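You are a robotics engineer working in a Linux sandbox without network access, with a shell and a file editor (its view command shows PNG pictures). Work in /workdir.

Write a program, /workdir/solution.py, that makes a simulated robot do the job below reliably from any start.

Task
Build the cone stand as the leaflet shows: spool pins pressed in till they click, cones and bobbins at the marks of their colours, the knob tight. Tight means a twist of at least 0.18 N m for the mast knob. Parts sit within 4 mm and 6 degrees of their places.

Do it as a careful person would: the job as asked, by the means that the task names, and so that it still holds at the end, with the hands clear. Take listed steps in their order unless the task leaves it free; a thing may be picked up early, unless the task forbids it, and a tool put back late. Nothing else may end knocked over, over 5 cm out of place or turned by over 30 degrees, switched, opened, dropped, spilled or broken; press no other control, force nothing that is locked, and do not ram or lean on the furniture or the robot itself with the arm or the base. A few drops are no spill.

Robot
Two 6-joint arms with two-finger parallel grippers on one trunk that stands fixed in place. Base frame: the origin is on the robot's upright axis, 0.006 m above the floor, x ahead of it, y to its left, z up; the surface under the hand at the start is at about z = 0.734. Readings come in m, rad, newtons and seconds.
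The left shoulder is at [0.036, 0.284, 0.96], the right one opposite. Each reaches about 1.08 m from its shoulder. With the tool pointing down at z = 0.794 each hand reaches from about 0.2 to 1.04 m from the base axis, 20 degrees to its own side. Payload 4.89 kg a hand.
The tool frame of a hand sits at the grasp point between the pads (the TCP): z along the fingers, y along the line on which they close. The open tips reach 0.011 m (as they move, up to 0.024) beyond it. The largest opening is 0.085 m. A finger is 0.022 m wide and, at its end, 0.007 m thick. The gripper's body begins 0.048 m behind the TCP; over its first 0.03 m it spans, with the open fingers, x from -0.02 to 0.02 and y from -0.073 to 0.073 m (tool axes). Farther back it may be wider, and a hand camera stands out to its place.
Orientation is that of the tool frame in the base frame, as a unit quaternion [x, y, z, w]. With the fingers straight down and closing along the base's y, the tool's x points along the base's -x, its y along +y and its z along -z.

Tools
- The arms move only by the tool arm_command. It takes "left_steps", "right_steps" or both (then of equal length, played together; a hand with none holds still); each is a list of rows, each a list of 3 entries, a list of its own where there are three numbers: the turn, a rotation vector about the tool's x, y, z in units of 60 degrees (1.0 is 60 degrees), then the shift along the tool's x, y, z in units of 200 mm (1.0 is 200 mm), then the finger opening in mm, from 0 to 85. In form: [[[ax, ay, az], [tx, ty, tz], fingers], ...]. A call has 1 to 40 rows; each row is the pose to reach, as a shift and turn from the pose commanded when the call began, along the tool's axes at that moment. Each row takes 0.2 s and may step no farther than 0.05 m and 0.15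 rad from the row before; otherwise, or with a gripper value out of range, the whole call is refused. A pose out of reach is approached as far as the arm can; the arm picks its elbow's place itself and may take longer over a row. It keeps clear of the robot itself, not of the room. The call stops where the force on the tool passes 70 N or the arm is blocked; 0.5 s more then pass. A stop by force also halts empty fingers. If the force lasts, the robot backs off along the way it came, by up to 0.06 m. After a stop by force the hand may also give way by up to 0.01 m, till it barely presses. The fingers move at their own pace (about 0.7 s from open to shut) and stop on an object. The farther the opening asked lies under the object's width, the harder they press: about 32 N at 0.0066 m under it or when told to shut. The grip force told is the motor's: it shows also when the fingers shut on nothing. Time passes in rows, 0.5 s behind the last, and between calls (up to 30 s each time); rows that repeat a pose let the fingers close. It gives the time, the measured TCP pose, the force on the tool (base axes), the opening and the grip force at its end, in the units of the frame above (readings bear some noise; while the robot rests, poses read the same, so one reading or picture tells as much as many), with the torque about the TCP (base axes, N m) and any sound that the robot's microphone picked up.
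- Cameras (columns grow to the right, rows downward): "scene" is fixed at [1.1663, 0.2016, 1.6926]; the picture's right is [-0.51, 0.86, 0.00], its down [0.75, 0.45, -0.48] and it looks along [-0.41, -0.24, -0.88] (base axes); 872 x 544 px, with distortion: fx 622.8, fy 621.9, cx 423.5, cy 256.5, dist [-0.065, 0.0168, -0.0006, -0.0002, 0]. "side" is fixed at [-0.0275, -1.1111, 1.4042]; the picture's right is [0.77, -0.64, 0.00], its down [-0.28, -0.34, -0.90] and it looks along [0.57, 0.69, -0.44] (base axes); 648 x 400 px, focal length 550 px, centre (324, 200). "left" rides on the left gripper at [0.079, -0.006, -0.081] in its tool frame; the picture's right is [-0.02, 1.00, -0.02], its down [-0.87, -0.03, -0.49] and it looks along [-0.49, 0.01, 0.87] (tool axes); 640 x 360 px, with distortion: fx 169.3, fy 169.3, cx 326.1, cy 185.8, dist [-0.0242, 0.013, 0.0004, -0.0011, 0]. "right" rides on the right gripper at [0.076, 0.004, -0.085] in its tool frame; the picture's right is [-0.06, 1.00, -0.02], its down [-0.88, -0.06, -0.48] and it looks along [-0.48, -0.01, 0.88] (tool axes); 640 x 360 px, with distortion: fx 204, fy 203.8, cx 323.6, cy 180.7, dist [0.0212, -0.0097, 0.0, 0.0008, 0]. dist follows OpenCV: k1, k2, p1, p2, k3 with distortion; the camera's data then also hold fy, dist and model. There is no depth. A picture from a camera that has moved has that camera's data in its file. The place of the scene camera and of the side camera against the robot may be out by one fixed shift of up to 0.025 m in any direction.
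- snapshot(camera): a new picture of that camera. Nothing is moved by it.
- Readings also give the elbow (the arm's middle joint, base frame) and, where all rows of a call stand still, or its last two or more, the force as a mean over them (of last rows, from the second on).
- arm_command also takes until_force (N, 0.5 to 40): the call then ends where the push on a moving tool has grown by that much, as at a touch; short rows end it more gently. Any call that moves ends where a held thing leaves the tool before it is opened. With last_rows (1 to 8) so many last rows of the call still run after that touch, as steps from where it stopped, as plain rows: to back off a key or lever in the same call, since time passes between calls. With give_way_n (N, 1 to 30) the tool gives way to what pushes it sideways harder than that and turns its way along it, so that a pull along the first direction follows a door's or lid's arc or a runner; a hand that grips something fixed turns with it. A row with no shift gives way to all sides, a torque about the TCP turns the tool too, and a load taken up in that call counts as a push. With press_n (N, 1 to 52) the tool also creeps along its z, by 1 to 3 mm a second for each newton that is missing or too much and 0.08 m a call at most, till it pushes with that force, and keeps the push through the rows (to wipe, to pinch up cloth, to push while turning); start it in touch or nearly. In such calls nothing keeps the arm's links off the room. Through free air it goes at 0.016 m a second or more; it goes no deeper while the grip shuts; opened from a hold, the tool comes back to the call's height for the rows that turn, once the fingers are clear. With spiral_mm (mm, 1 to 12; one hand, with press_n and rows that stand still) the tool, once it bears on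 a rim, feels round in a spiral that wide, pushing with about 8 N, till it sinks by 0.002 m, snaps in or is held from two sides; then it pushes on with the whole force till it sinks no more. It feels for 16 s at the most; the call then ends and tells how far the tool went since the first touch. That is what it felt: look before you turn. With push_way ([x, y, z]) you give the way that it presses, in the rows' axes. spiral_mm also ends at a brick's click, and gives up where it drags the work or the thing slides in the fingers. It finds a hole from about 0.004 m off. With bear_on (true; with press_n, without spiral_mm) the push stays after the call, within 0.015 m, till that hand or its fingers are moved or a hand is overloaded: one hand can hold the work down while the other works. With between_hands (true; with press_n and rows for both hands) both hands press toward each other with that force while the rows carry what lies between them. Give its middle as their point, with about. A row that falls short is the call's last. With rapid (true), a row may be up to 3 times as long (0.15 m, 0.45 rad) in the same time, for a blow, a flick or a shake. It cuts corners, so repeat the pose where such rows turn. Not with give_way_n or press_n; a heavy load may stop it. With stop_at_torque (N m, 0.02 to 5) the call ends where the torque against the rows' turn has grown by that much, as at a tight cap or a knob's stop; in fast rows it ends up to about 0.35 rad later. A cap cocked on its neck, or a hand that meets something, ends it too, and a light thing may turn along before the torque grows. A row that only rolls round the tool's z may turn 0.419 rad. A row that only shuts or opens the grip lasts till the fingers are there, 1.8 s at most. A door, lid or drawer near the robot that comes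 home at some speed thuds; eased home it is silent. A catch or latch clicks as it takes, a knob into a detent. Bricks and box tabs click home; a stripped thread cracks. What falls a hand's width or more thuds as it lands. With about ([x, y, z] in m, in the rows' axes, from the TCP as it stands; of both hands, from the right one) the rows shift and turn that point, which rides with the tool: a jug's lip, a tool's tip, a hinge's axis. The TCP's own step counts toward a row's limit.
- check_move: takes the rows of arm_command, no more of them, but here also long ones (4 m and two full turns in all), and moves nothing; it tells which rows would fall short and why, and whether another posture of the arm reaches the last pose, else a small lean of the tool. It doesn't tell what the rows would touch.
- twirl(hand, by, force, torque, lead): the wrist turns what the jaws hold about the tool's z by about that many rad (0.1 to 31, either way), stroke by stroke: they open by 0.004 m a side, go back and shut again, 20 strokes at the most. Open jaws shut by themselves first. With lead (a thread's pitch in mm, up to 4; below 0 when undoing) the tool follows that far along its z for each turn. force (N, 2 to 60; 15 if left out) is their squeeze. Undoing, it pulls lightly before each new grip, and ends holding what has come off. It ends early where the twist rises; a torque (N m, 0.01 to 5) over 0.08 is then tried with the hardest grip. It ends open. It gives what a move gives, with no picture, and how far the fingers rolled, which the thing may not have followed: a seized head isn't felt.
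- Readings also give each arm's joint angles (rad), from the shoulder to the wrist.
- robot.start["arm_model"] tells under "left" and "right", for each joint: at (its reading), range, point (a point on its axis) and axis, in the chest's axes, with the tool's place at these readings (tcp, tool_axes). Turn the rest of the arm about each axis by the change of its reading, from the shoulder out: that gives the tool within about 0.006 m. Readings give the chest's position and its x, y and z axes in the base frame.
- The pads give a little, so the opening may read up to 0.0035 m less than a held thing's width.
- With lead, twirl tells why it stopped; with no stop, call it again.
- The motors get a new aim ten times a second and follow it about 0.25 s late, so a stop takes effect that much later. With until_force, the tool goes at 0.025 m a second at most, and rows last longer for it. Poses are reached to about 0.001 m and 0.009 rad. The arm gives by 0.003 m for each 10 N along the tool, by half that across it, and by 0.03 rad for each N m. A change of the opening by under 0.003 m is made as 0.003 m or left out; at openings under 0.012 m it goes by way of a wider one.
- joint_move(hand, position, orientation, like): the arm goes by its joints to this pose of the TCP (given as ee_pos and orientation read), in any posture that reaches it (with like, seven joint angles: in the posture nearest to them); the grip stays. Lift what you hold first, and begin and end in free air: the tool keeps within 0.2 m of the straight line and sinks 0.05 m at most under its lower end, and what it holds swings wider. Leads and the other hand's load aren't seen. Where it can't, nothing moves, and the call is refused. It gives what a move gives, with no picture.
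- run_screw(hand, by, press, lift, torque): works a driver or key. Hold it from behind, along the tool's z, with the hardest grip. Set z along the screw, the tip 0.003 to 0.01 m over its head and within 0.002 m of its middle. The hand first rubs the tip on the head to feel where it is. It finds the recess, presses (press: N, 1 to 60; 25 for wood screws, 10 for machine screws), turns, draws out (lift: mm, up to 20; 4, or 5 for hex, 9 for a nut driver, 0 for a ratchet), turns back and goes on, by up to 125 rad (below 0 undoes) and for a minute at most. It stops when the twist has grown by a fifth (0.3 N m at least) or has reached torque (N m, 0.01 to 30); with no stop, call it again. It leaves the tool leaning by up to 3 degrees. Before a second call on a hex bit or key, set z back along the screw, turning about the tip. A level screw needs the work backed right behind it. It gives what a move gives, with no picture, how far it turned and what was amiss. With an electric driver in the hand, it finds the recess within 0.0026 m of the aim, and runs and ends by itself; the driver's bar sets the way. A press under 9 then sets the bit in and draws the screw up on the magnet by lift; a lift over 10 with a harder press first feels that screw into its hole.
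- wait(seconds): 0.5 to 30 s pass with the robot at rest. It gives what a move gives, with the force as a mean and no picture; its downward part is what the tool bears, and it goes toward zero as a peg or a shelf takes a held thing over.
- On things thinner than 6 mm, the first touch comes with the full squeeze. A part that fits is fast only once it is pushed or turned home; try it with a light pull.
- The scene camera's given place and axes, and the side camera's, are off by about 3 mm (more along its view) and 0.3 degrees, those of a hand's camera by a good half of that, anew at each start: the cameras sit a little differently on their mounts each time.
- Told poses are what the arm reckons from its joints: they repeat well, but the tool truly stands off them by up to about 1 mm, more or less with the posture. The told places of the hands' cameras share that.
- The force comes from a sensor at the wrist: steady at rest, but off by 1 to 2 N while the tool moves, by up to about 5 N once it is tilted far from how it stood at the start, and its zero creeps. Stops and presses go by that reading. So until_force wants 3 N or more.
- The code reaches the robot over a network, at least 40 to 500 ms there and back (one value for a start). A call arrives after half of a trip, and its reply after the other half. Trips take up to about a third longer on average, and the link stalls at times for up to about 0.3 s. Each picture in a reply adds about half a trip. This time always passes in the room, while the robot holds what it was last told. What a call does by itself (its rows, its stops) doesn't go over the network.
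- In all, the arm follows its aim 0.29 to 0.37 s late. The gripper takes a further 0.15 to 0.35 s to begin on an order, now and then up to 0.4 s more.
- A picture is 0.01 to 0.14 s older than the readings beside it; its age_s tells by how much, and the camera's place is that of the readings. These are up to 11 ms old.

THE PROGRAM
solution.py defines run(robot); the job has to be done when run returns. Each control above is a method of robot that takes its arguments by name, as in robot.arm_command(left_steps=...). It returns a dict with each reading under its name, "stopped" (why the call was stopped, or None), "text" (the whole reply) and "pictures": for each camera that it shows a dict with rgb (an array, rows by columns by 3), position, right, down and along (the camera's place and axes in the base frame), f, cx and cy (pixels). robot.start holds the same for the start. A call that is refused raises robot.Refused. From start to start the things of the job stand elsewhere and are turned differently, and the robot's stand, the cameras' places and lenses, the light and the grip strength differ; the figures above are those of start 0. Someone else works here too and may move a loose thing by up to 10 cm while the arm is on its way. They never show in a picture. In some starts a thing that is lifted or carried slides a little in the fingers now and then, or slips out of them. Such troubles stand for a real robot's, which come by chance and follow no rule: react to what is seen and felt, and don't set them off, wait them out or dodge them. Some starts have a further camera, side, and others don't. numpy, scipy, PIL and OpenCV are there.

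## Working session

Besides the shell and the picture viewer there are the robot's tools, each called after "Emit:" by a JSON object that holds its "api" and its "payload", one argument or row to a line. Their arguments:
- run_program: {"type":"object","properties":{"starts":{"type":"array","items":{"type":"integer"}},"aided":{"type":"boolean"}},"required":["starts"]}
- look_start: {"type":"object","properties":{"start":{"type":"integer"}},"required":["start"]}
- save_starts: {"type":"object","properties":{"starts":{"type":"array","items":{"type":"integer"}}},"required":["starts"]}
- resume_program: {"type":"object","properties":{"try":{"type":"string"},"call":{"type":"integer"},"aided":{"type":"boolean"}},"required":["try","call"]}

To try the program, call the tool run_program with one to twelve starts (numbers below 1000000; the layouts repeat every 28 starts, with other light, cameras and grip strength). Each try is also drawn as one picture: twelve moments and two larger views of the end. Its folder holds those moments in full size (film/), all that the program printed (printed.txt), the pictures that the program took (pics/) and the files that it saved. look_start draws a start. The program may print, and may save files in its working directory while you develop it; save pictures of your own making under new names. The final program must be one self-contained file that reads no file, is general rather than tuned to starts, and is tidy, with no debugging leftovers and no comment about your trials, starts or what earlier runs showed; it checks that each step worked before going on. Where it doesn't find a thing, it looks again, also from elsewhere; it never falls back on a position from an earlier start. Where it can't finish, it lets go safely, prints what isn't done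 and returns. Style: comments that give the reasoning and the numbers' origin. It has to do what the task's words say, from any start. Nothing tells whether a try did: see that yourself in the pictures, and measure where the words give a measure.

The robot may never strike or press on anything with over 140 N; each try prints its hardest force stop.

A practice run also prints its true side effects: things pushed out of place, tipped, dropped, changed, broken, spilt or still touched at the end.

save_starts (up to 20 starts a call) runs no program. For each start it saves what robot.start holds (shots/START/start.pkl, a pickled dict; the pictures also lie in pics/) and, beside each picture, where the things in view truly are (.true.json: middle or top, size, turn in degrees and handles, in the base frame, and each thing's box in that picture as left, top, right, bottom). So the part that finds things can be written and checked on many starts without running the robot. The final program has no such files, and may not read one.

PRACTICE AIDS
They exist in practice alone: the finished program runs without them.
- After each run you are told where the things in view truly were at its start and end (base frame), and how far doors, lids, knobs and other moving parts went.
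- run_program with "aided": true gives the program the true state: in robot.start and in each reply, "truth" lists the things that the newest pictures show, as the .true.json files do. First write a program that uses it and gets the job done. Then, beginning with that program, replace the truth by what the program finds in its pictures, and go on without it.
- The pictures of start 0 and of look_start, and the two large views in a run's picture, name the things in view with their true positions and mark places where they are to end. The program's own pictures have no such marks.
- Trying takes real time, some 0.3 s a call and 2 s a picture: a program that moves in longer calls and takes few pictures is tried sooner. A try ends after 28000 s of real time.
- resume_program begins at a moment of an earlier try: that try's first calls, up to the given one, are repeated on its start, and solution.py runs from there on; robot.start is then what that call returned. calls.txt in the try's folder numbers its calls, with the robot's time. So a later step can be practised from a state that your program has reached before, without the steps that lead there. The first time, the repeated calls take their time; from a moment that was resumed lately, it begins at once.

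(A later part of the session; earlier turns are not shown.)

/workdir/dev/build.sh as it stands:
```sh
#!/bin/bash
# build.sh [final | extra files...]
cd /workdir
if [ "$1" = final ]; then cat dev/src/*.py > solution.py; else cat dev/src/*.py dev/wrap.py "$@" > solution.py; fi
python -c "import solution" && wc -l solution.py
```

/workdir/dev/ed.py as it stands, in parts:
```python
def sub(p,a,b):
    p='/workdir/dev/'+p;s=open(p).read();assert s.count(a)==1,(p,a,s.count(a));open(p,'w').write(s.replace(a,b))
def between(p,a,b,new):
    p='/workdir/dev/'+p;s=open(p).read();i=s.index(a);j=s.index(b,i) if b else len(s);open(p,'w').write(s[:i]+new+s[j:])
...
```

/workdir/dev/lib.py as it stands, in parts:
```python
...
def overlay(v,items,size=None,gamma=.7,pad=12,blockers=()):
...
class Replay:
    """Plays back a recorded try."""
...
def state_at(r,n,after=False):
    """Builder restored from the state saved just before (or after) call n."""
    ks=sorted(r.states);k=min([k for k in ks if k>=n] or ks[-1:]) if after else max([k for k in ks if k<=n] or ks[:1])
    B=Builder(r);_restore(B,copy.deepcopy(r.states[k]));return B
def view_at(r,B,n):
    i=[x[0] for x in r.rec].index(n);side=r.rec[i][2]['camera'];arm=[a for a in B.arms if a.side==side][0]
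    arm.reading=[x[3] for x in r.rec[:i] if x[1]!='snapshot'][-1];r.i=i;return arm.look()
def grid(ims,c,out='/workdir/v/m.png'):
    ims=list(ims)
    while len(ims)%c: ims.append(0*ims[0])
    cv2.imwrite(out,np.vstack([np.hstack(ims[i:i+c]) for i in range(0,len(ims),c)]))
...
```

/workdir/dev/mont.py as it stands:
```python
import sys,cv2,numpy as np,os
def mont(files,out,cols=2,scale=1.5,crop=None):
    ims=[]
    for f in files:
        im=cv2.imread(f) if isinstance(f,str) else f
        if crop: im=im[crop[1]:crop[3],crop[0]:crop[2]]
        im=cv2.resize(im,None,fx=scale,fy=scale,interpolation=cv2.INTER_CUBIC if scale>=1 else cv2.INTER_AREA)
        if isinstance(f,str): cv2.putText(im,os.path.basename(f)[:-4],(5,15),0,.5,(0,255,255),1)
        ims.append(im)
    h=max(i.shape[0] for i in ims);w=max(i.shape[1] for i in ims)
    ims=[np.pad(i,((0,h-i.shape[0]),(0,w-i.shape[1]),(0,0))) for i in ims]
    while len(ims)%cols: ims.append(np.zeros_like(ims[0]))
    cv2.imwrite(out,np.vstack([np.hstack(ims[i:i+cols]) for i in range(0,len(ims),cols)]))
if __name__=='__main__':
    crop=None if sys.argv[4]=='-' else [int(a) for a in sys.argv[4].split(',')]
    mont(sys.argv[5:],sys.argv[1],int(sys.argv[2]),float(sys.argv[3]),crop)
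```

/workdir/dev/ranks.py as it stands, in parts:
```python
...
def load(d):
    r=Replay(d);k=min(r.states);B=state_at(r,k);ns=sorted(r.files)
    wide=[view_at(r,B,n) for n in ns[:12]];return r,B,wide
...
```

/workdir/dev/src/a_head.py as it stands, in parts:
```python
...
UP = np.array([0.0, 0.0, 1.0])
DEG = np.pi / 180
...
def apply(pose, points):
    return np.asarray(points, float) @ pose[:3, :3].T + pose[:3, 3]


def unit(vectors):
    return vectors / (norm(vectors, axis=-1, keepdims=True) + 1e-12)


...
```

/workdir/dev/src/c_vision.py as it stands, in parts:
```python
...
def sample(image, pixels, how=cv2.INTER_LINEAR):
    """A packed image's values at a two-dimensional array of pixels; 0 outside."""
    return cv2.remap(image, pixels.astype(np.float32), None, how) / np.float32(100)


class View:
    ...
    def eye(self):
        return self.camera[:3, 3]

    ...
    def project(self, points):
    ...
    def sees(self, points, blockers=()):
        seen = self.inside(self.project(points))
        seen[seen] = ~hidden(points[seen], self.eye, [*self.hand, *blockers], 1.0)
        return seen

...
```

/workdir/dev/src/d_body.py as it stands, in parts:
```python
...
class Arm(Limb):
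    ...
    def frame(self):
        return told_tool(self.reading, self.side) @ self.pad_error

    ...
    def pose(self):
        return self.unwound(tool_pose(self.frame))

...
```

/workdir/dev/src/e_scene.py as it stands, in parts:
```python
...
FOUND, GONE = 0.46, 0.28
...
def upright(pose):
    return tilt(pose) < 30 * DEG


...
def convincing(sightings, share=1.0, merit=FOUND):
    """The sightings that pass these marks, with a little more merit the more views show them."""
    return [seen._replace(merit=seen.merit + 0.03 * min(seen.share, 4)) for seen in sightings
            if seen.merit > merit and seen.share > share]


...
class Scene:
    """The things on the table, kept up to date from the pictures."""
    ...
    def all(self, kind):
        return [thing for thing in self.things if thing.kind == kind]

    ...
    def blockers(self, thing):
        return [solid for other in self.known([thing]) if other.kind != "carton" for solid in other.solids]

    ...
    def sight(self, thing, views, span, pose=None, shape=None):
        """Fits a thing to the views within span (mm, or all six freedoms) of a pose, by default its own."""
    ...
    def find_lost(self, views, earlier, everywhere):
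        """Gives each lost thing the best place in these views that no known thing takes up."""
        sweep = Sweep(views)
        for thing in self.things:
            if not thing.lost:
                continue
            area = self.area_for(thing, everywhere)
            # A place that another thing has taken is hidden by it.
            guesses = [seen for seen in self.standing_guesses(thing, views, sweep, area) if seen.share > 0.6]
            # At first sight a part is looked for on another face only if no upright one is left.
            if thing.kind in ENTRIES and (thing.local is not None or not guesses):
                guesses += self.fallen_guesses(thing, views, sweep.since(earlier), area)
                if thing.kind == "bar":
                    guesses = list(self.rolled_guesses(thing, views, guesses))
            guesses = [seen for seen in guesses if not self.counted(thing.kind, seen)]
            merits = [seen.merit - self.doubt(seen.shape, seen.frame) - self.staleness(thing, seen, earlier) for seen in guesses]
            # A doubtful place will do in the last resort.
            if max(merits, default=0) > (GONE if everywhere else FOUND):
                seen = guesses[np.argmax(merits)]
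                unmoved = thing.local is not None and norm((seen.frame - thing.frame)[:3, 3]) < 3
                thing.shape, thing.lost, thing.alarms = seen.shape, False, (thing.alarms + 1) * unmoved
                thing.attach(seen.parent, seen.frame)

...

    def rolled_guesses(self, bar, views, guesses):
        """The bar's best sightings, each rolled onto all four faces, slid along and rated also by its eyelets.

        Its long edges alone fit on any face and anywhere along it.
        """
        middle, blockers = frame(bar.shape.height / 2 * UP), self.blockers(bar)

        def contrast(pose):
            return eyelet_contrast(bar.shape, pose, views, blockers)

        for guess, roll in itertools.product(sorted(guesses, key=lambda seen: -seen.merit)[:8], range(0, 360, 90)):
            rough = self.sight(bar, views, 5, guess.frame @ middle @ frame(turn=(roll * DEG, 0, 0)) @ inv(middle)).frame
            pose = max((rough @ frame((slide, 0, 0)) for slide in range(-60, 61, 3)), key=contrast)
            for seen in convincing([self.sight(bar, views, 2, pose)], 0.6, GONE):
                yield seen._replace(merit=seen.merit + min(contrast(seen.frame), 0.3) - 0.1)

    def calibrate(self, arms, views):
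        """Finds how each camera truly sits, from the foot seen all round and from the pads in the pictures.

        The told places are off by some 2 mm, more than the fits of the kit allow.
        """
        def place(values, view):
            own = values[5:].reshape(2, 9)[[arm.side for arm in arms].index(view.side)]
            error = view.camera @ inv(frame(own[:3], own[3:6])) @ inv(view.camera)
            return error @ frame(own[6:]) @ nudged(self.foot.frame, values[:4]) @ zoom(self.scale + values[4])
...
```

```bash
cd /workdir && cat > dev/c045.py <<'E'
import warnings;warnings.simplefilter('ignore')
exec(open('/workdir/dev/lib.py').read())
r=Replay('045_start257');R=pickle.load(open('/workdir/dev/resume.pkl','rb'));r.start=R['start']
B=state_at(r,89);S=B.scene;m=S.all('mast')[0]
V=[view_at(r,B,n) for n in (41,43,45,93)]
mid=frame(m.shape.height/2*UP)
P=S.sight(m,V,3,m.frame@mid@frame(turn=(0,np.pi,0))@inv(mid)@frame(14*UP)).frame
ims=[]
for v in V:
    ims+=[overlay(v,[(m.shape,m.frame)],(640,240),pad=20),overlay(v,[(m.shape,P)],(640,240),pad=20)]
grid(ims,2)
E
python dev/c045.py; grep -n "^class Trace" -A75 dev/src/c_vision.py;  grep -n "^def eyelet_contrast" -A25 dev/src/*.py; grep -n "^def likeness" -A32 dev/src/*.py
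```

```text
168:class Trace:
169-    """A shape's visible edge points in one view, and how they move with the unknowns of a fit."""
170-
171-    def __init__(self, shape, place, values, view, blockers):
172-        self.view, self.place, self.values = view, place, values
173-        pose = place(values, view)
174-        edges = shape.edges(apply(inv(pose), view.eye))
175-        self.edges = edges[view.sees(apply(pose, edges[:, :3]), blockers)]
176-        self.points = apply(pose, self.edges[:, :3])
177-        self.share = len(self.edges) / max(len(edges), 1)
178-        self.pixels = view.project(self.points)
179-        tangents = unit(view.project(self.points + 0.1 * self.edges[:, 3:] @ pose[:3, :3].T) - self.pixels)
180-        self.normals = tangents[:, ::-1] * (1, -1)
181-
182-    @cached_property
183-    def by_shift(self):
184-        """Pixels per mm of shift, as (point, 2, 3)."""
185-        return np.stack([self.view.project(self.points + 0.1 * axis) - self.pixels for axis in np.eye(3)], -1) / 0.1
186-
187-    @cached_property
188-    def by_value(self):
189-        """Pixels per unit of each unknown, as (point, 2, unknown)."""
190-        shifts = [apply(self.place(self.values + 1e-4 * step, self.view), self.edges[:, :3]) - self.points
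191-                  for step in np.eye(len(self.values))]
192-        return self.by_shift @ np.stack(shifts, -1) / 1e-4
193-
194-    def agreement(self, trials=None):
195-        """For each trial set of values and each point: 1 on an edge of the right direction, 0 on none."""
196-        pixels = self.pixels[None]
197-        if trials is not None:
198-            pixels = pixels + np.tensordot(trials - self.values, self.by_value, (1, 2))
199-        x, y = self.normals.T
200-        grain = sample(self.view.grain, pixels)
201-        return grain[..., 0] * (x * x - y * y) + grain[..., 1] * 2 * x * y
202-
203-    def misses(self, values, reach):
204-        """How many pixels along its normal each point lies from the likeliest edge, and that edge's weight."""
205-        steps = np.arange(-reach - 1, reach + 1.1, 0.5)
206-        pixels = self.pixels + self.by_value @ (values - self.values)
207-        profile = sample(self.view.smooth, pixels[:, None] + steps[:, None] * self.normals[:, None], cv2.INTER_CUBIC)
208-        slope = norm(profile[:, 2:] - profile[:, :-2], axis=2)
209-        before, here, after, steps = slope[:, :-2], slope[:, 1:-1], slope[:, 2:], steps[2:-2]
210-        appeal = (here >= before) * (here > after) * np.sqrt(here) * np.exp(-(steps / reach) ** 2)
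211-        best = np.arange(len(pixels)), appeal.argmax(1)
212-        vertex = (before[best] - after[best]) / np.minimum(before[best] - 2 * here[best] + after[best], -1e-6)
213-        # Slopes under about 3 grey levels a pixel are mostly grain.
214-        weight = (appeal[best] > 0) * here[best] ** 2 / (here[best] ** 2 + 9)
215-        return steps[best[1]] + np.clip(vertex, -1, 1) / 4, weight
216-
217-
218-Match = namedtuple("Match", "values score share")
219-
220-
221-def fit(shape, place, spread, views, blockers=(), roam=1.0, play=0.3, rounds=1):
222-    """Lays a shape's edges on the pictures' edges.
223-
224-    place(values, view) is the shape's frame for the unknown values, which are expected within
225-    spread of 0; roam times that range is combed first. Each view may be off by play mm.
226-    The match's score runs from 0 (chance) to 1; its share adds up how much of the shape each view shows.
227-    """
228-    spread = np.array(spread, float)
229-    values = np.zeros(len(spread))
230-
231-    def trace_all():
232-        traces = [Trace(shape, place, values, view, blockers) for view in views
233-                  if view.inside(view.project(apply(place(values, view), shape.lines[:, :3]))).any()]
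234-        return [trace for trace in traces if len(trace.edges) >= 8]
235-
236-    traces = trace_all()
237-    if traces and roam:
238-        dice = np.random.default_rng(0)
239-        best = values[None]
240-        for width in (1.0, 0.4, 0.15):
241-            trials = best[dice.integers(len(best), size=250)] + dice.normal(size=(250, len(spread))) * spread * roam * width
242-            trials = np.vstack([best, trials])
243-            merit = np.hstack([trace.agreement(trials) for trace in traces]).mean(1)
dev/src/c_vision.py:144:def eyelet_contrast(bar, pose, views, blockers):
dev/src/c_vision.py-145-    """How much lighter than the bar beside them its eyelets look from above, and how much darker its holes from below.
dev/src/c_vision.py-146-
dev/src/c_vision.py-147-    As a logarithm this is 0.2 to 1 even in the shade, and under 0.07 if the bar lies on another face.
dev/src/c_vision.py-148-    """
dev/src/c_vision.py-149-    contrasts = []
dev/src/c_vision.py-150-    for view in views:
dev/src/c_vision.py-151-        facing = unit(apply(inv(pose), view.eye))[2]
dev/src/c_vision.py-152-        ring = (3.5, 13) if facing > 0 else (1, 0)
dev/src/c_vision.py-153-        points = np.array([np.vstack([circle(*ring, (x + by, 0), 6) for x, _ in BOSSES]) for by in (0, -10, 10)])
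dev/src/c_vision.py-154-        points = apply(pose, bar.scale * points)
dev/src/c_vision.py-155-        seen = view.sees(points[0], blockers)
dev/src/c_vision.py-156-        if abs(facing) > 0.15 and seen.any():
dev/src/c_vision.py-157-            light = np.log(sample(view.smooth, view.project(points[:, seen])).mean(-1) + 12)
dev/src/c_vision.py-158-            contrasts += list(np.sign(facing) * (light[0] - light[1:].mean(0)))
dev/src/c_vision.py-159-    return np.mean(contrasts or [0])
dev/src/c_vision.py-160-
dev/src/c_vision.py-161-
dev/src/c_vision.py-162-def squares(vectors):
dev/src/c_vision.py-163-    """Six terms whose dot product for two vectors is the square of theirs."""
dev/src/c_vision.py-164-    x, y, z = np.moveaxis(vectors, -1, 0)
dev/src/c_vision.py-165-    return np.stack([x * x, y * y, z * z, 2 ** 0.5 * x * y, 2 ** 0.5 * x * z, 2 ** 0.5 * y * z], -1)
dev/src/c_vision.py-166-
dev/src/c_vision.py-167-
dev/src/c_vision.py-168-class Trace:
dev/src/c_vision.py-169-    """A shape's visible edge points in one view, and how they move with the unknowns of a fit."""
dev/src/c_vision.py:125:def likeness(shape, pose, colour, views, blockers=()):
dev/src/c_vision.py-126-    """How well the pictures show the shape's light, dark and coloured spots: 0 by chance, 1 at best.
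dev/src/c_vision.py-127-
dev/src/c_vision.py-128-    Light and dark tell nothing on a face that is steeper than 60 degrees, such as a lying holder's, for it may be in
dev/src/c_vision.py-129-    the shade. Without a spot to go by, the value neither passes nor fails the shape.
dev/src/c_vision.py-130-    """
dev/src/c_vision.py-131-    points = apply(pose, shape.spots[:, :3])
dev/src/c_vision.py-132-    shown, counts = np.zeros((len(points), 2)), np.zeros(len(points))
dev/src/c_vision.py-133-    for view in views:
dev/src/c_vision.py-134-        seen = view.sees(points, blockers) & ((shape.spots[:, 3] == 0) | (abs(pose[2, 2]) > 0.5))
dev/src/c_vision.py-135-        if len(shape.lines):
dev/src/c_vision.py-136-            seen &= ~hidden(shape.spots[:, :3], apply(inv(pose), view.eye), shape.solids, -0.3)
dev/src/c_vision.py-137-        if seen.any():
dev/src/c_vision.py-138-            tint = sample(view.tint, view.project(points[None, seen]))[0]
dev/src/c_vision.py-139-            shown[seen] += np.c_[tint[:, 0], painted(tint, colour)]
dev/src/c_vision.py-140-            counts += seen
dev/src/c_vision.py-141-    return (shown * shape.spots[:, 3:]).sum() / (counts @ abs(shape.spots[:, 3:]).sum(1)) if counts.any() else 0.25
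dev/src/c_vision.py-142-
dev/src/c_vision.py-143-
dev/src/c_vision.py-144-def eyelet_contrast(bar, pose, views, blockers):
dev/src/c_vision.py-145-    """How much lighter than the bar beside them its eyelets look from above, and how much darker its holes from below.
dev/src/c_vision.py-146-
dev/src/c_vision.py-147-    As a logarithm this is 0.2 to 1 even in the shade, and under 0.07 if the bar lies on another face.
dev/src/c_vision.py-148-    """
dev/src/c_vision.py-149-    contrasts = []
dev/src/c_vision.py-150-    for view in views:
dev/src/c_vision.py-151-        facing = unit(apply(inv(pose), view.eye))[2]
dev/src/c_vision.py-152-        ring = (3.5, 13) if facing > 0 else (1, 0)
dev/src/c_vision.py-153-        points = np.array([np.vstack([circle(*ring, (x + by, 0), 6) for x, _ in BOSSES]) for by in (0, -10, 10)])
dev/src/c_vision.py-154-        points = apply(pose, bar.scale * points)
dev/src/c_vision.py-155-        seen = view.sees(points[0], blockers)
dev/src/c_vision.py-156-        if abs(facing) > 0.15 and seen.any():
dev/src/c_vision.py-157-            light = np.log(sample(view.smooth, view.project(points[:, seen])).mean(-1) + 12)
```

View /workdir/v/m.png

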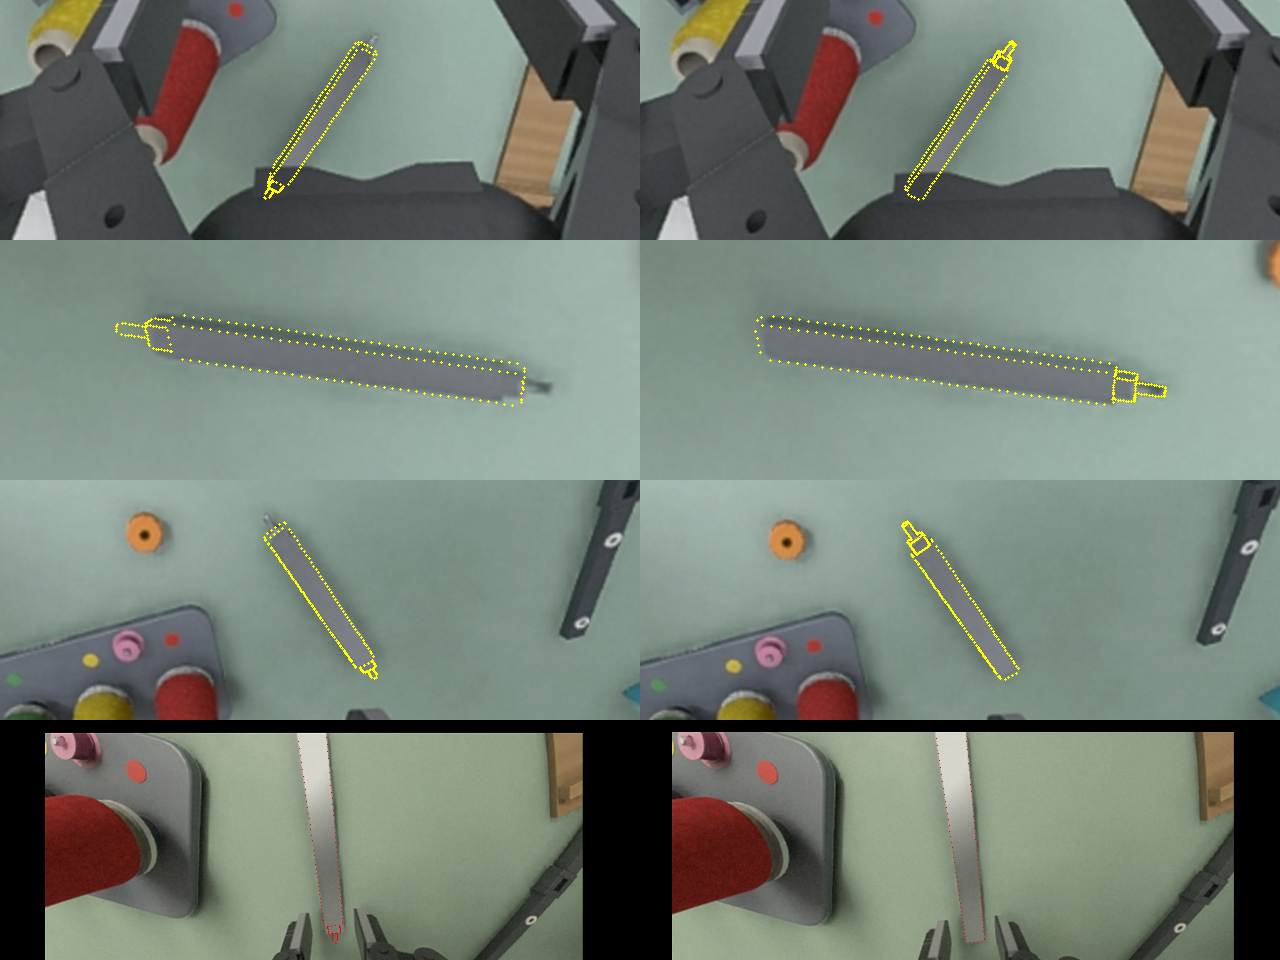

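```bash
cd /workdir && cp -r dev/src dev/src_v13 && cat dev/ed.py && cat > /tmp/e.py <<'E'
import sys;sys.path.insert(0,'/workdir/dev')
from ed import *
sub(C,'''def squares(vectors):''','''def stud_contrast(mast, pose, views, blockers):
    """How much the mast's thin stud differs from both of its sides, 5 mm off; the shaft and the table hardly do."""
    contrasts = []
    stud = apply(pose, mast.scale * np.arange(179, 188, 2)[:, None] * UP)
    for view in views:
        seen = view.sees(stud, blockers)
        if seen.any():
            aside = 5 * unit(np.cross(pose[:3, 2], view.eye - stud[0]))
            light = np.log(sample(view.smooth, view.project(np.array([stud[seen] + by * aside for by in (0, -1, 1)]))) + 12)
            contrasts += list(norm(light[1:] - light[0], axis=2).min(0))
    return np.mean(contrasts or [0])


def squares(vectors):''')
E
python /tmp/e.py; cat > dev/c045.py <<'E'
import warnings;warnings.simplefilter('ignore')
exec(open('/workdir/dev/lib.py').read())
r=Replay('045_start257');R=pickle.load(open('/workdir/dev/resume.pkl','rb'));r.start=R['start']
B=state_at(r,89);S=B.scene;m=S.all('mast')[0]
V=[view_at(r,B,n) for n in sorted(r.files) if 39<=n<=63];W=[view_at(r,B,n) for n in sorted(r.files) if 63<n<=89]
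mid=frame(m.shape.height/2*UP)
for views in (V,V[:3],W):
  for flip in (0,180):
    P=m.frame@mid@frame(turn=(0,flip*DEG,0))@inv(mid)
    print(flip,np.array([stud_contrast(m.shape,P@frame(s*UP),views,S.blockers(m)) for s in range(-36,37,3)]))
E
python dev/c045.py; sed -n '/^\[18[0-9] /,$p' runs/045_start257/log.txt | grep -v "cmd {" | cut -c1-200
```

```text
def sub(p,a,b):
    p='/workdir/dev/'+p;s=open(p).read();assert s.count(a)==1,(p,a,s.count(a));open(p,'w').write(s.replace(a,b))
def between(p,a,b,new):
    p='/workdir/dev/'+p;s=open(p).read();i=s.index(a);j=s.index(b,i) if b else len(s);open(p,'w').write(s[:i]+new+s[j:])
A,B,C,D,E,F,G=['src/'+n+'.py' for n in 'a_head b_shapes c_vision d_body e_scene f_plan g_job'.split()]
0 [0.06 0.04 0.04 0.03 0.02 0.02 0.02 0.02 0.03 0.04 0.05 0.06 0.05 0.03 0.02 0.02 0.01 0.01 0.01 0.01 0.01 0.01 0.01 0.01 0.01]
180 [0.04 0.03 0.03 0.03 0.03 0.02 0.02 0.02 0.02 0.03 0.04 0.05 0.07 0.09 0.14 0.21 0.27 0.29 0.22 0.13 0.04 0.01 0.01 0.01 0.01]
0 [0.1  0.07 0.06 0.03 0.02 0.02 0.02 0.02 0.02 0.03 0.03 0.03 0.02 0.02 0.02 0.02 0.01 0.01 0.02 0.02 0.01 0.01 0.01 0.01 0.01]
180 [0.05 0.04 0.04 0.04 0.03 0.03 0.03 0.02 0.02 0.03 0.03 0.04 0.05 0.07 0.09 0.12 0.18 0.23 0.22 0.13 0.04 0.01 0.01 0.01 0.01]
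0 [0.04 0.03 0.03 0.02 0.02 0.02 0.02 0.02 0.02 0.04 0.06 0.07 0.06 0.04 0.02 0.01 0.01 0.01 0.01 0.01 0.01 0.01 0.01 0.01 0.01]
180 [0.03 0.03 0.03 0.03 0.03 0.03 0.03 0.03 0.03 0.04 0.04 0.06 0.07 0.09 0.14 0.18 0.2  0.18 0.12 0.07 0.03 0.02 0.01 0.01 0.01]
[206 1173s] SETBACK the mast does not get home; it ends 23 mm above its seat
[206 1173s] SETDOWN width 17.0 [858.87 -17.67 967.32  -0.32   0.73]
[207 1173s] TRUTH [([0.879, -0.023, 0.883], [0.791, 0.974], -108.0, 179)] ERR [-0.7 -0.6 16. ] tilt 179
[234 1230s] things mast [-0.3 -0.8 -0.2] tilt 90; cpu 181
[260 1298s] AUDIT foo 73/4.3 mas 64/7.6 con 82/6.7 con 83/6.7 con 81/6.9 con 84/6.9 con 76/7.4 con 79/7.4 con 81/8.2 con 82/8.2 bar 69/6.2 hol 61/1.0 hol 61/1.1 hol 49/1.4 hol 48/1.8 kno 95/8.5 bob 67
[260 1298s] MOVE left mast cost 1.2 yaw 90 lean -48 grip [ -0.  21. 159.] -> foot [879. -27. 755.] cpu 188
[265 1313s]   refresh foo 85/41/1.0 mas 66/100/0.3 con 98/47/1.4 con 83/62/1.1 con 73/33/1.3 hol 70/25/1.8 hol 61/25/1.2 hol 51/26/0.8 hol 42/27/0.7 kno 100/100/0.3 bob 74/56/1.0 bob 94/56/0.9 foot ER
[268 1319s]   picked w 17.0 of 17.3 merit 0.67 ERR [ -0.1  -1.1 -33.2] tilt 90
[271 1327s]   refresh lea 93/84/1.6 con 90/62/1.8 con 95/70/1.0 con 95/77/1.8 con 93/84/2.1 foot ERR [-0.3 -0.6 -0.9] tilt 0
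[271 1327s]   grip [0.03 0.16 0.  ] s0.55 sh0.90 [0.04 0.16 0.  ] s0.56 sh0.90 ERR [ 0.2 -1.5  0.3] tilt 0
[272 1334s]   THREAD mast calls 1 gap 0.9
[275 1337s]   refresh lea 96/87/1.6 mas 70/89/1.0 con 88/48/1.7 con 103/54/0.8 con 93/70/1.6 con 93/78/1.9 foot ERR [-0.3 -0.6 -0.9] tilt 0
[275 1337s]   confirm mast m0.70 sh0.90 [ 0.12 -0.02  0.72] t0.1 ERR [-0.5 -0.8 -0.4] tilt 0
[277 1343s] END cpu 189 real 1699 rss 346
```

```bash
cd /workdir && cat > /tmp/e.py <<'E'
import sys;sys.path.insert(0,'/workdir/dev')
from ed import *
between(E,'    def rolled_guesses(','    def calibrate(','''    def turned_guesses(self, part, views, guesses):
        """The best sightings of the bar on all four faces, or of a lying mast either way round, each slid along its length.

        Their long edges alone fit in all these ways, so they are rated also by the eyelets or the stud.
        """
        middle, blockers = frame(part.shape.height / 2 * UP), self.blockers(part)
        rate, along, step = (eyelet_contrast, np.eye(3)[0], 90) if part.kind == "bar" else (stud_contrast, UP, 180)

        def contrast(pose):
            return rate(part.shape, pose, views, blockers)

        for guess, turn in itertools.product(sorted(guesses, key=lambda seen: -seen.merit)[:8], range(0, 360, step)):
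            rough = self.sight(part, views, 5, guess.frame @ middle @ frame(turn=(turn * DEG, 0, 0)) @ inv(middle)).frame
            pose = max((rough @ frame(slide * along) for slide in range(-60, 61, 3)), key=contrast)
            for seen in convincing([self.sight(part, views, 2, pose)], 0.6, GONE):
                yield seen._replace(merit=seen.merit + min(contrast(seen.frame), 0.3) - 0.1)

''')
sub(E,'''                if thing.kind == "bar":
                    guesses = list(self.rolled_guesses(thing, views, guesses))
''','''                if thing.kind == "bar":
                    guesses = list(self.turned_guesses(thing, views, guesses))
                elif thing.kind == "mast":
                    lying = self.turned_guesses(thing, views, [seen for seen in guesses if not upright(seen.frame)])
                    guesses = [seen for seen in guesses if upright(seen.frame)] + list(lying)
''')
sub(C,'''    """How much the mast's thin stud differs from both of its sides, 5 mm off; the shaft and the table hardly do."""''',
'''    """How much the mast's thin stud differs from what shows 5 mm to both sides: about 0.2, against 0.05 on the shaft."""''')
E
python /tmp/e.py; grep -n "^def upright" -A4 dev/src/*.py; cat > dev/c045.py <<'E'
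import warnings;warnings.simplefilter('ignore')
exec(open('/workdir/dev/lib.py').read())
r=Replay('045_start257');R=pickle.load(open('/workdir/dev/resume.pkl','rb'));r.start=R['start']
tg=Scene.turned_guesses
def spy(s,*a):
    out=list(tg(s,*a));print(' in',np.array(sorted(-g.merit for g in a[2])[:8]))
    for g in sorted(out,key=lambda g:-g.merit): print('  %.2f'%g.merit,apply(g.frame,91*UP).round(1),g.frame[:3,2],g.frame[2,:2])
    return out
Scene.turned_guesses=spy
for st,(a,b),(c,d) in ((89,(39,63),(5,31)),(260,(208,234),(64,89))):
    B=state_at(r,st);S=B.scene;m=S.all('mast')[0];print(m.middle,m.frame[:3,2])
    V=[view_at(r,B,n) for n in sorted(r.files) if a<=n<=b];W=[view_at(r,B,n) for n in sorted(r.files) if c<=n<=d]
    W=[w for w in W if any(norm(w.eye-v.eye)<5 for v in V)]
    m.former=frame((700,-300,750));m.lost=m.airborne=True;t=time.time();S.find_lost(V,W,False);print(len(V),len(W),m.lost,m.middle,m.frame[:3,2],time.time()-t)
E
python dev/c045.py
```

```text
dev/src/e_scene.py:82:def upright(pose):
dev/src/e_scene.py-83-    return tilt(pose) < 30 * DEG
dev/src/e_scene.py-84-
dev/src/e_scene.py-85-
dev/src/e_scene.py-86-def resting(shape, z, pitch, spin, yaw=0, slope=0.0):
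[881.62 233.35 746.77] [0.99 0.11 0.  ]
 in [-0.7  -0.7  -0.69 -0.63 -0.62 -0.62 -0.62 -0.62]
  0.90 [868.  232.1 746.4] [-0.99 -0.11  0.  ] [0. 1.]
  0.90 [868.  232.1 746.4] [-0.99 -0.11  0.  ] [-0.  1.]
  0.90 [868.  232.1 746.4] [-0.99 -0.11  0.  ] [-0.  1.]
  0.90 [868.  232.  746.5] [-0.99 -0.11 -0.  ] [-0. -1.]
  0.90 [868.  232.1 746.5] [-0.99 -0.11  0.  ] [0. 1.]
  0.90 [868.  232.  746.7] [-0.99 -0.11 -0.  ] [-0.  1.]
  0.89 [868.  232.  746.7] [-0.99 -0.11  0.  ] [ 0. -1.]
  0.89 [868.  232.  746.7] [-0.99 -0.11 -0.  ] [ 0. -1.]
  0.66 [881.1 233.4 746.4] [ 0.99  0.11 -0.  ] [-0. -1.]
  0.66 [881.2 233.4 746.4] [ 0.99  0.11 -0.  ] [ 0. -1.]
  0.66 [881.2 233.4 746.4] [ 0.99  0.11 -0.  ] [-0. -1.]
  0.65 [881.2 233.3 746.5] [ 0.99  0.11 -0.  ] [ 0. -1.]
  0.65 [881.1 233.3 746.6] [0.99 0.1  0.  ] [-0.  1.]
  0.65 [881.1 233.3 746.7] [ 0.99  0.11 -0.  ] [-0. -1.]
  0.65 [881.1 233.3 746.7] [ 0.99  0.1  -0.  ] [-0.  1.]
  0.59 [846.9 229.7 746.7] [ 0.99  0.11 -0.  ] [-0.  1.]
10 7 False [867.82 232.04 746.38] [-0.99 -0.11  0.  ] 70.43100190162659
[671.74 115.15 746.75] [-0.  1. -0.]
 in [-0.78 -0.72 -0.71 -0.71 -0.66 -0.63 -0.63 -0.59]
  1.00 [671.8 115.3 745.8] [-0.  1. -0.] [0.02 1.  ]
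  0.99 [671.8 115.3 745.7] [-0.  1. -0.] [0.01 1.  ]
  0.99 [671.7 115.3 745.9] [-0.  1. -0.] [0.04 1.  ]
  0.98 [671.7 114.9 746.7] [-0.  1. -0.] [0. 1.]
  0.98 [671.7 114.9 746.7] [-0.  1. -0.] [-0. -1.]
  0.98 [671.7 115.1 746.7] [-0.  1. -0.] [-0. -1.]
  0.86 [671.3 114.6 754.4] [-0.    0.99 -0.11] [-0.    0.99]
  0.63 [671.5 115.  756. ] [-0.    0.99  0.11] [0.   0.99]
  0.58 [671.8 114.8 745.7] [ 0.01 -1.    0.  ] [ 0.01 -1.  ]
  0.58 [671.8 114.7 745.8] [ 0.01 -1.    0.  ] [ 0.02 -1.  ]
  0.57 [671.7 115.6 746.8] [ 0.01 -1.    0.  ] [-0.  1.]
  0.57 [671.7 114.6 746.7] [ 0.01 -1.   -0.  ] [ 0. -1.]
  0.57 [671.7 114.7 746.7] [ 0.01 -1.   -0.  ] [-0.  1.]
  0.57 [671.6 114.7 746. ] [ 0.01 -1.    0.  ] [ 0.04 -1.  ]
  0.47 [671.6 107.3 755. ] [ 0.01 -0.99  0.11] [-0.   -0.99]
  0.46 [671.5 114.  756.1] [ 0.   -0.99 -0.11] [-0.   -0.99]
10 7 False [671.77 115.48 745.77] [-0.  1. -0.] 56.01491570472717
```

```bash
cd /workdir && cat > /tmp/e.py <<'E'
import sys;sys.path.insert(0,'/workdir/dev')
from ed import *
sub(E,'''        rate, along, step = (eyelet_contrast, np.eye(3)[0], 90) if part.kind == "bar" else (stud_contrast, UP, 180)
''','''        # Clutter can mimic a single stud, which therefore counts for less than four eyelets.
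        rate, most, axis, step = (eyelet_contrast, 0.3, 0, 90) if part.kind == "bar" else (stud_contrast, 0.15, 2, 180)
''')
sub(E,'frame(slide * along)','frame(slide * np.eye(3)[axis])')
sub(E,'min(contrast(seen.frame), 0.3) - 0.1','min(contrast(seen.frame), most) - 0.1')
E
python /tmp/e.py; sed -i 's/for st,(a,b),(c,d) in .*/for st,(a,b),(c,d) in ((89,(39,63),(5,31)),):/' dev/c045.py; cat >> dev/c045.py <<'E'
bar=S.all('bar')[0];print(bar.middle,bar.frame[:3,:3]);Scene.turned_guesses=tg
for g in S.turned_guesses(bar,V,[S.sight(bar,V,3)]): print('%.2f'%g.merit,g.frame[:3,3],g.frame[2,:3])
E
python dev/c045.py | cut -c1-120; rm -rf dev/src_v13; cp -r dev/src dev/src_v13; dev/build.sh final; cp solution.py dev/solution_v13_final.py; awk 'length>132' solution.py | wc -l; python -m pyflakes solution.py 2>&1 | head; diff dev/solution_v12_final.py solution.py | grep -c '^>'
```

```text
[881.62 233.35 746.77] [0.99 0.11 0.  ]
 in [-0.7  -0.7  -0.69 -0.63 -0.62 -0.62 -0.62 -0.62]
  0.75 [868.  232.1 746.4] [-0.99 -0.11  0.  ] [0. 1.]
  0.75 [868.  232.1 746.4] [-0.99 -0.11  0.  ] [-0.  1.]
  0.75 [868.  232.1 746.4] [-0.99 -0.11  0.  ] [-0.  1.]
  0.75 [868.  232.1 746.5] [-0.99 -0.11  0.  ] [0. 1.]
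  0.75 [868.  232.  746.5] [-0.99 -0.11 -0.  ] [-0. -1.]
  0.75 [868.  232.  746.7] [-0.99 -0.11 -0.  ] [-0.  1.]
  0.75 [868.  232.  746.7] [-0.99 -0.11  0.  ] [ 0. -1.]
  0.75 [868.  232.  746.7] [-0.99 -0.11 -0.  ] [ 0. -1.]
  0.66 [881.1 233.4 746.4] [ 0.99  0.11 -0.  ] [-0. -1.]
  0.66 [881.2 233.4 746.4] [ 0.99  0.11 -0.  ] [ 0. -1.]
  0.66 [881.2 233.4 746.4] [ 0.99  0.11 -0.  ] [-0. -1.]
  0.65 [881.2 233.3 746.5] [ 0.99  0.11 -0.  ] [ 0. -1.]
  0.65 [881.1 233.3 746.6] [0.99 0.1  0.  ] [-0.  1.]
  0.65 [881.1 233.3 746.7] [ 0.99  0.11 -0.  ] [-0. -1.]
  0.65 [881.1 233.3 746.7] [ 0.99  0.1  -0.  ] [-0.  1.]
  0.59 [846.9 229.7 746.7] [ 0.99  0.11 -0.  ] [-0.  1.]
10 7 False [867.82 232.04 746.38] [-0.99 -0.11  0.  ] 72.03993654251099
[904.38 435.18 749.67] [[ 0.96  0.28  0.01]
 [-0.28  0.96 -0.05]
 [-0.03  0.05  1.  ]]
0.98 [904.49 436.37 743.24] [-0.03  0.12  0.99]
0.47 [924.69 435.18 749.48] [-0.04  0.98 -0.18]
0.70 [895.5  436.99 755.96] [-0.03 -0.13 -0.99]
0.48 [914.68 424.9  748.5 ] [-0.04 -0.98  0.18]
2439 solution.py
0
python3.13: No module named pyflakes
112
```

```bash
cd /workdir && diff -U2 dev/solution_v12_final.py solution.py
```

```text
--- dev/solution_v12_final.py	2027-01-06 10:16:21.267317118 +0000
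+++ solution.py	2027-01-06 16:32:59.015028958 +0000
@@ -228,12 +228,15 @@
 
 def bar_shape(scale):
-    # Long straight edges are found all over the room, so the hub and the white eyelets get most of the points.
+    # Long straight edges are found all over the room, so the ends, the hub and the holes get most of the points.
     bar = Shape(scale, 10).block(135, 7, 0, 12)
     bar.spacing = 2
-    bar.block(12.25, 9.75, 0, 12).loop(oblong(6.25, 3.9, 12))
+    bar.block(12.25, 9.75, 0, 12).loop(oblong(6.25, 3.9, 12)).loop(oblong(6.25, 3.9, 0))
     for x, _ in BOSSES:
-        bar.ring(5, 13, (x, 0)).ring(2.4, 13, (x, 0))
-        bar.mark(circle(3.5, 13, (x, 0), 6), tone=1).mark((x - 12, 0, 12), (x + 12, 0, 12), tone=-1)
-    return bar.line((135, -7, 12), (135, 7, 12)).line((-135, -7, 12), (-135, 7, 12))
+        # Only the top has white eyelets in its holes.
+        bar.ring(5, 13, (x, 0)).ring(2.4, 13, (x, 0)).ring(2.4, 0, (x, 0))
+        bar.mark(circle(3.5, 12.5, (x, 0), 6), tone=1).mark((x - 12, 0, 12), (x + 12, 0, 12), tone=-1)
+    for x in (-135, 135):
+        bar.loop(np.array([(x, -7, 0), (x, 7, 0), (x, 7, 12), (x, -7, 12)]))
+    return bar
 
 
@@ -458,4 +461,35 @@
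 
 
+def eyelet_contrast(bar, pose, views, blockers):
+    """How much lighter than the bar beside them its eyelets look from above, and how much darker its holes from below.
+
+    As a logarithm this is 0.2 to 1 even in the shade, and under 0.07 if the bar lies on another face.
+    """
+    contrasts = []
+    for view in views:
+        facing = unit(apply(inv(pose), view.eye))[2]
+        ring = (3.5, 13) if facing > 0 else (1, 0)
+        points = np.array([np.vstack([circle(*ring, (x + by, 0), 6) for x, _ in BOSSES]) for by in (0, -10, 10)])
+        points = apply(pose, bar.scale * points)
+        seen = view.sees(points[0], blockers)
+        if abs(facing) > 0.15 and seen.any():
+            light = np.log(sample(view.smooth, view.project(points[:, seen])).mean(-1) + 12)
+            contrasts += list(np.sign(facing) * (light[0] - light[1:].mean(0)))
+    return np.mean(contrasts or [0])
+
+
+def stud_contrast(mast, pose, views, blockers):
+    """How much the mast's thin stud differs from what shows 5 mm to both sides: about 0.2, against 0.05 on the shaft."""
+    contrasts = []
+    stud = apply(pose, mast.scale * np.arange(179, 188, 2)[:, None] * UP)
+    for view in views:
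+        seen = view.sees(stud, blockers)
+        if seen.any():
+            aside = 5 * unit(np.cross(pose[:3, 2], view.eye - stud[0]))
+            light = np.log(sample(view.smooth, view.project(np.array([stud[seen] + by * aside for by in (0, -1, 1)]))) + 12)
+            contrasts += list(norm(light[1:] - light[0], axis=2).min(0))
+    return np.mean(contrasts or [0])
+
+
 def squares(vectors):
     """Six terms whose dot product for two vectors is the square of theirs."""
@@ -876,9 +910,14 @@
         # 22 rows keep a call's whole turn under half a revolution.
         for first in range(0, len(poses), 22):
-            if self.command(self.steps_to(poses[first:first + 22]), **options):
+            rows = np.array(poses[first:first + 22])
+            if self.command(self.steps_to(rows), **options):
                 return True
-        # Near full reach a quick call may end up to 10 mm short.
-        short = norm(self.pose[:3] - poses[-1][:3]) > 2.5
-        return short and self.command(self.steps_to([*straight(self.pose, poses[-1], 10), poses[-1]]), **options)
+            # A quick call may end short: by 10 mm near full reach, by several rows on a wide swing.
+            # It is taken up at the nearest row, with turns weighed by the hand's length of some 200 mm.
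+            left = rows[norm((rows - self.pose) * (1, 1, 1, 200, 200), axis=1).argmin():]
+            short = norm(self.pose[:3] - rows[-1, :3]) > 2.5
+            if short and self.command(self.steps_to([*straight(self.pose, left[0], 10), *left]), **options):
+                return True
+        return False
 
     def go(self, pose):
@@ -896,5 +935,7 @@
         for stop in stops:
             poses += [*straight(poses[-1], stop, 20), stop]
-        return self.command(self.steps_to([*poses[1:], *straight(poses[-1], goal, pace)]), until_force=force)
+        poses += list(straight(poses[-1], goal, pace))
+        # A call takes 40 rows at most.
+        return any(self.command(self.steps_to(poses[first:first + 40]), until_force=force) for first in range(1, len(poses), 40))
 
     def press(self, height, force):
@@ -1169,4 +1210,9 @@
             if thing.kind in ENTRIES and (thing.local is not None or not guesses):
                 guesses += self.fallen_guesses(thing, views, sweep.since(earlier), area)
+                if thing.kind == "bar":
+                    guesses = list(self.turned_guesses(thing, views, guesses))
+                elif thing.kind == "mast":
+                    lying = self.turned_guesses(thing, views, [seen for seen in guesses if not upright(seen.frame)])
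+                    guesses = [seen for seen in guesses if upright(seen.frame)] + list(lying)
             guesses = [seen for seen in guesses if not self.counted(thing.kind, seen)]
             merits = [seen.merit - self.doubt(seen.shape, seen.frame) - self.staleness(thing, seen, earlier) for seen in guesses]
@@ -1206,4 +1252,7 @@
         blockers = self.blockers(thing)
         for pose in sweep.candidates(area, shape, thing.colour, rest, yaws, count):
+            # A search round a place near the table's edge also takes in the floor, whose lines resemble the long parts.
+            if (apply(pose, shape.height / 2 * UP)[:2] < WORK_AREA[0] - 1).any():
+                continue
             overlap = buried(apply(pose, shape.surface[::3]), blockers, 3).mean()
             if (overlap < 0.1 or thing.kind == "carton") and likeness(shape, pose, thing.colour, views, blockers) > 0.06:
@@ -1260,4 +1309,22 @@
             yield from convincing([level, propped._replace(merit=propped.merit - 0.08)], 1, FOUND - 0.12)
 
+    def turned_guesses(self, part, views, guesses):
+        """The best sightings of the bar on all four faces, or of a lying mast either way round, each slid along its length.
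+
+        Their long edges alone fit in all these ways, so they are rated also by the eyelets or the stud.
+        """
+        middle, blockers = frame(part.shape.height / 2 * UP), self.blockers(part)
+        # Clutter can mimic a single stud, which therefore counts for less than four eyelets.
+        rate, most, axis, step = (eyelet_contrast, 0.3, 0, 90) if part.kind == "bar" else (stud_contrast, 0.15, 2, 180)
+
+        def contrast(pose):
+            return rate(part.shape, pose, views, blockers)
+
+        for guess, turn in itertools.product(sorted(guesses, key=lambda seen: -seen.merit)[:8], range(0, 360, step)):
+            rough = self.sight(part, views, 5, guess.frame @ middle @ frame(turn=(turn * DEG, 0, 0)) @ inv(middle)).frame
+            pose = max((rough @ frame(slide * np.eye(3)[axis]) for slide in range(-60, 61, 3)), key=contrast)
+            for seen in convincing([self.sight(part, views, 2, pose)], 0.6, GONE):
+                yield seen._replace(merit=seen.merit + min(contrast(seen.frame), most) - 0.1)
+
     def calibrate(self, arms, views):
         """Finds how each camera truly sits, from the foot seen all round and from the pads in the pictures.
@@ -1650,4 +1717,9 @@
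         self.ground = np.array([places.min(0), places.max(0)])
 
+    @property
+    def common_ground(self):
+        """The front of the table between the arms, which both of them reach."""
+        return np.array([self.ground[0, 0] + 80, 0])
+
     def pickups(self, part, grips):
         relief = Relief(self.scene, [part])
@@ -1726,6 +1798,6 @@
         """Moves that set a part down where it can be taken anew, also by the other hand, once or twice."""
         part = next(iter(pickups))
-        # Both arms reach the front of the table between them. Pins and mast would not stand safely.
-        spots = self.free_spots(part, np.array([self.ground[0, 0] + 80, 0]), part.kind not in POSTS, lying)
+        # Pins and mast would not stand safely.
+        spots = self.free_spots(part, self.common_ground, part.kind not in POSTS, lying)
         stops = [self.deliveries(part, grips, spot) for spot in spots]
 
@@ -1792,4 +1864,16 @@
         return poses[0] if costs[0] < BLOCKED else None
 
+    def laying_poses(self, arm):
+        """Poses of the hand that hold the mast 20 degrees over a clear spot, with its foot on the table.
+
+        Those in which it points at the robot come first, as it is then the easiest to stand up again.
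+        """
+        spots = self.free_spots(arm.held, self.common_ground, standing=False, lying=True)
+        for spot in sorted(spots, key=lambda spot: round(spot.local[0, 2], 1)):
+            roll, pitch, _ = 20 * DEG * np.cross(spot.local[:3, 2], UP)
+            pose = self.holding_pose(arm, Seat("mast", None, nudged(spot.local, (0, 0, 0, 0, roll, pitch))))
+            if pose is not None:
+                yield pose
+
 
 # ---------------------------------------------------------------- the job
@@ -2134,4 +2218,9 @@
             if gap < seat.threaded:
                 return
+            if gap > seat.depth + 16:
+                # So early a touch means that it has all but slipped out; from here on it is taken to hang by its very top.
+                part.frame = frame((HOVER - headroom(part.shape, part.frame, arm.pose, arm.grip)) * UP) @ part.frame
+                arm.lift(seat.depth + HOVER)
+                raise Bump(f"the {part} met something {gap - seat.depth:.0f} mm too early")
             if gap < level - 4:
                 # The first rim, or a lower one, as the bar meets first the mast's stud and then its tenon.
@@ -2182,11 +2271,16 @@
         """Lowers the held part where it was taken, till it bears on something, and lets go."""
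         part, pose = arm.held, self.move.pose
-        self.travel(arm, raised(pose, 2 * HOVER))
+        if part.kind == "mast" and arm.width < arm.grip.width - 1.5:
+            # Caught by its tenon or stud, which are over 2 mm thinner, it hangs too askew to stand, so it is laid down.
+            pose = next(self.planner.laying_poses(arm), pose)
+        # It may have slid down by as much as it stood above the finger tips.
+        rise = headroom(part.shape, tool_frame(pose) @ inv(arm.grip.frame), pose, arm.grip)
+        self.travel(arm, raised(pose, rise + HOVER))
         arm.feel([], raised(pose, -10), 5, 2)
-        arm.held, part.lost = None, True
+        arm.held = None
         part.attach(None, part.frame)
-        self.scene.miss(part, pose)
+        self.scene.miss(part, self.move.pose)
         arm.fingers(arm.grip.opening)
-        arm.lift(headroom(part.shape, part.frame, arm.pose, arm.grip))
+        arm.lift(rise)
 
     # ------------------------------------------------------------ the leaflet's steps
@@ -2226,4 +2320,6 @@
                 if arm.held:
                     self.set_down(arm)
+            # A part that was put back has to be found while it still stands out against the earlier pictures.
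+            self.find_lost()
             self.inspect()
         empty = [seat for seat in self.scene.seats if not seat.part]
```

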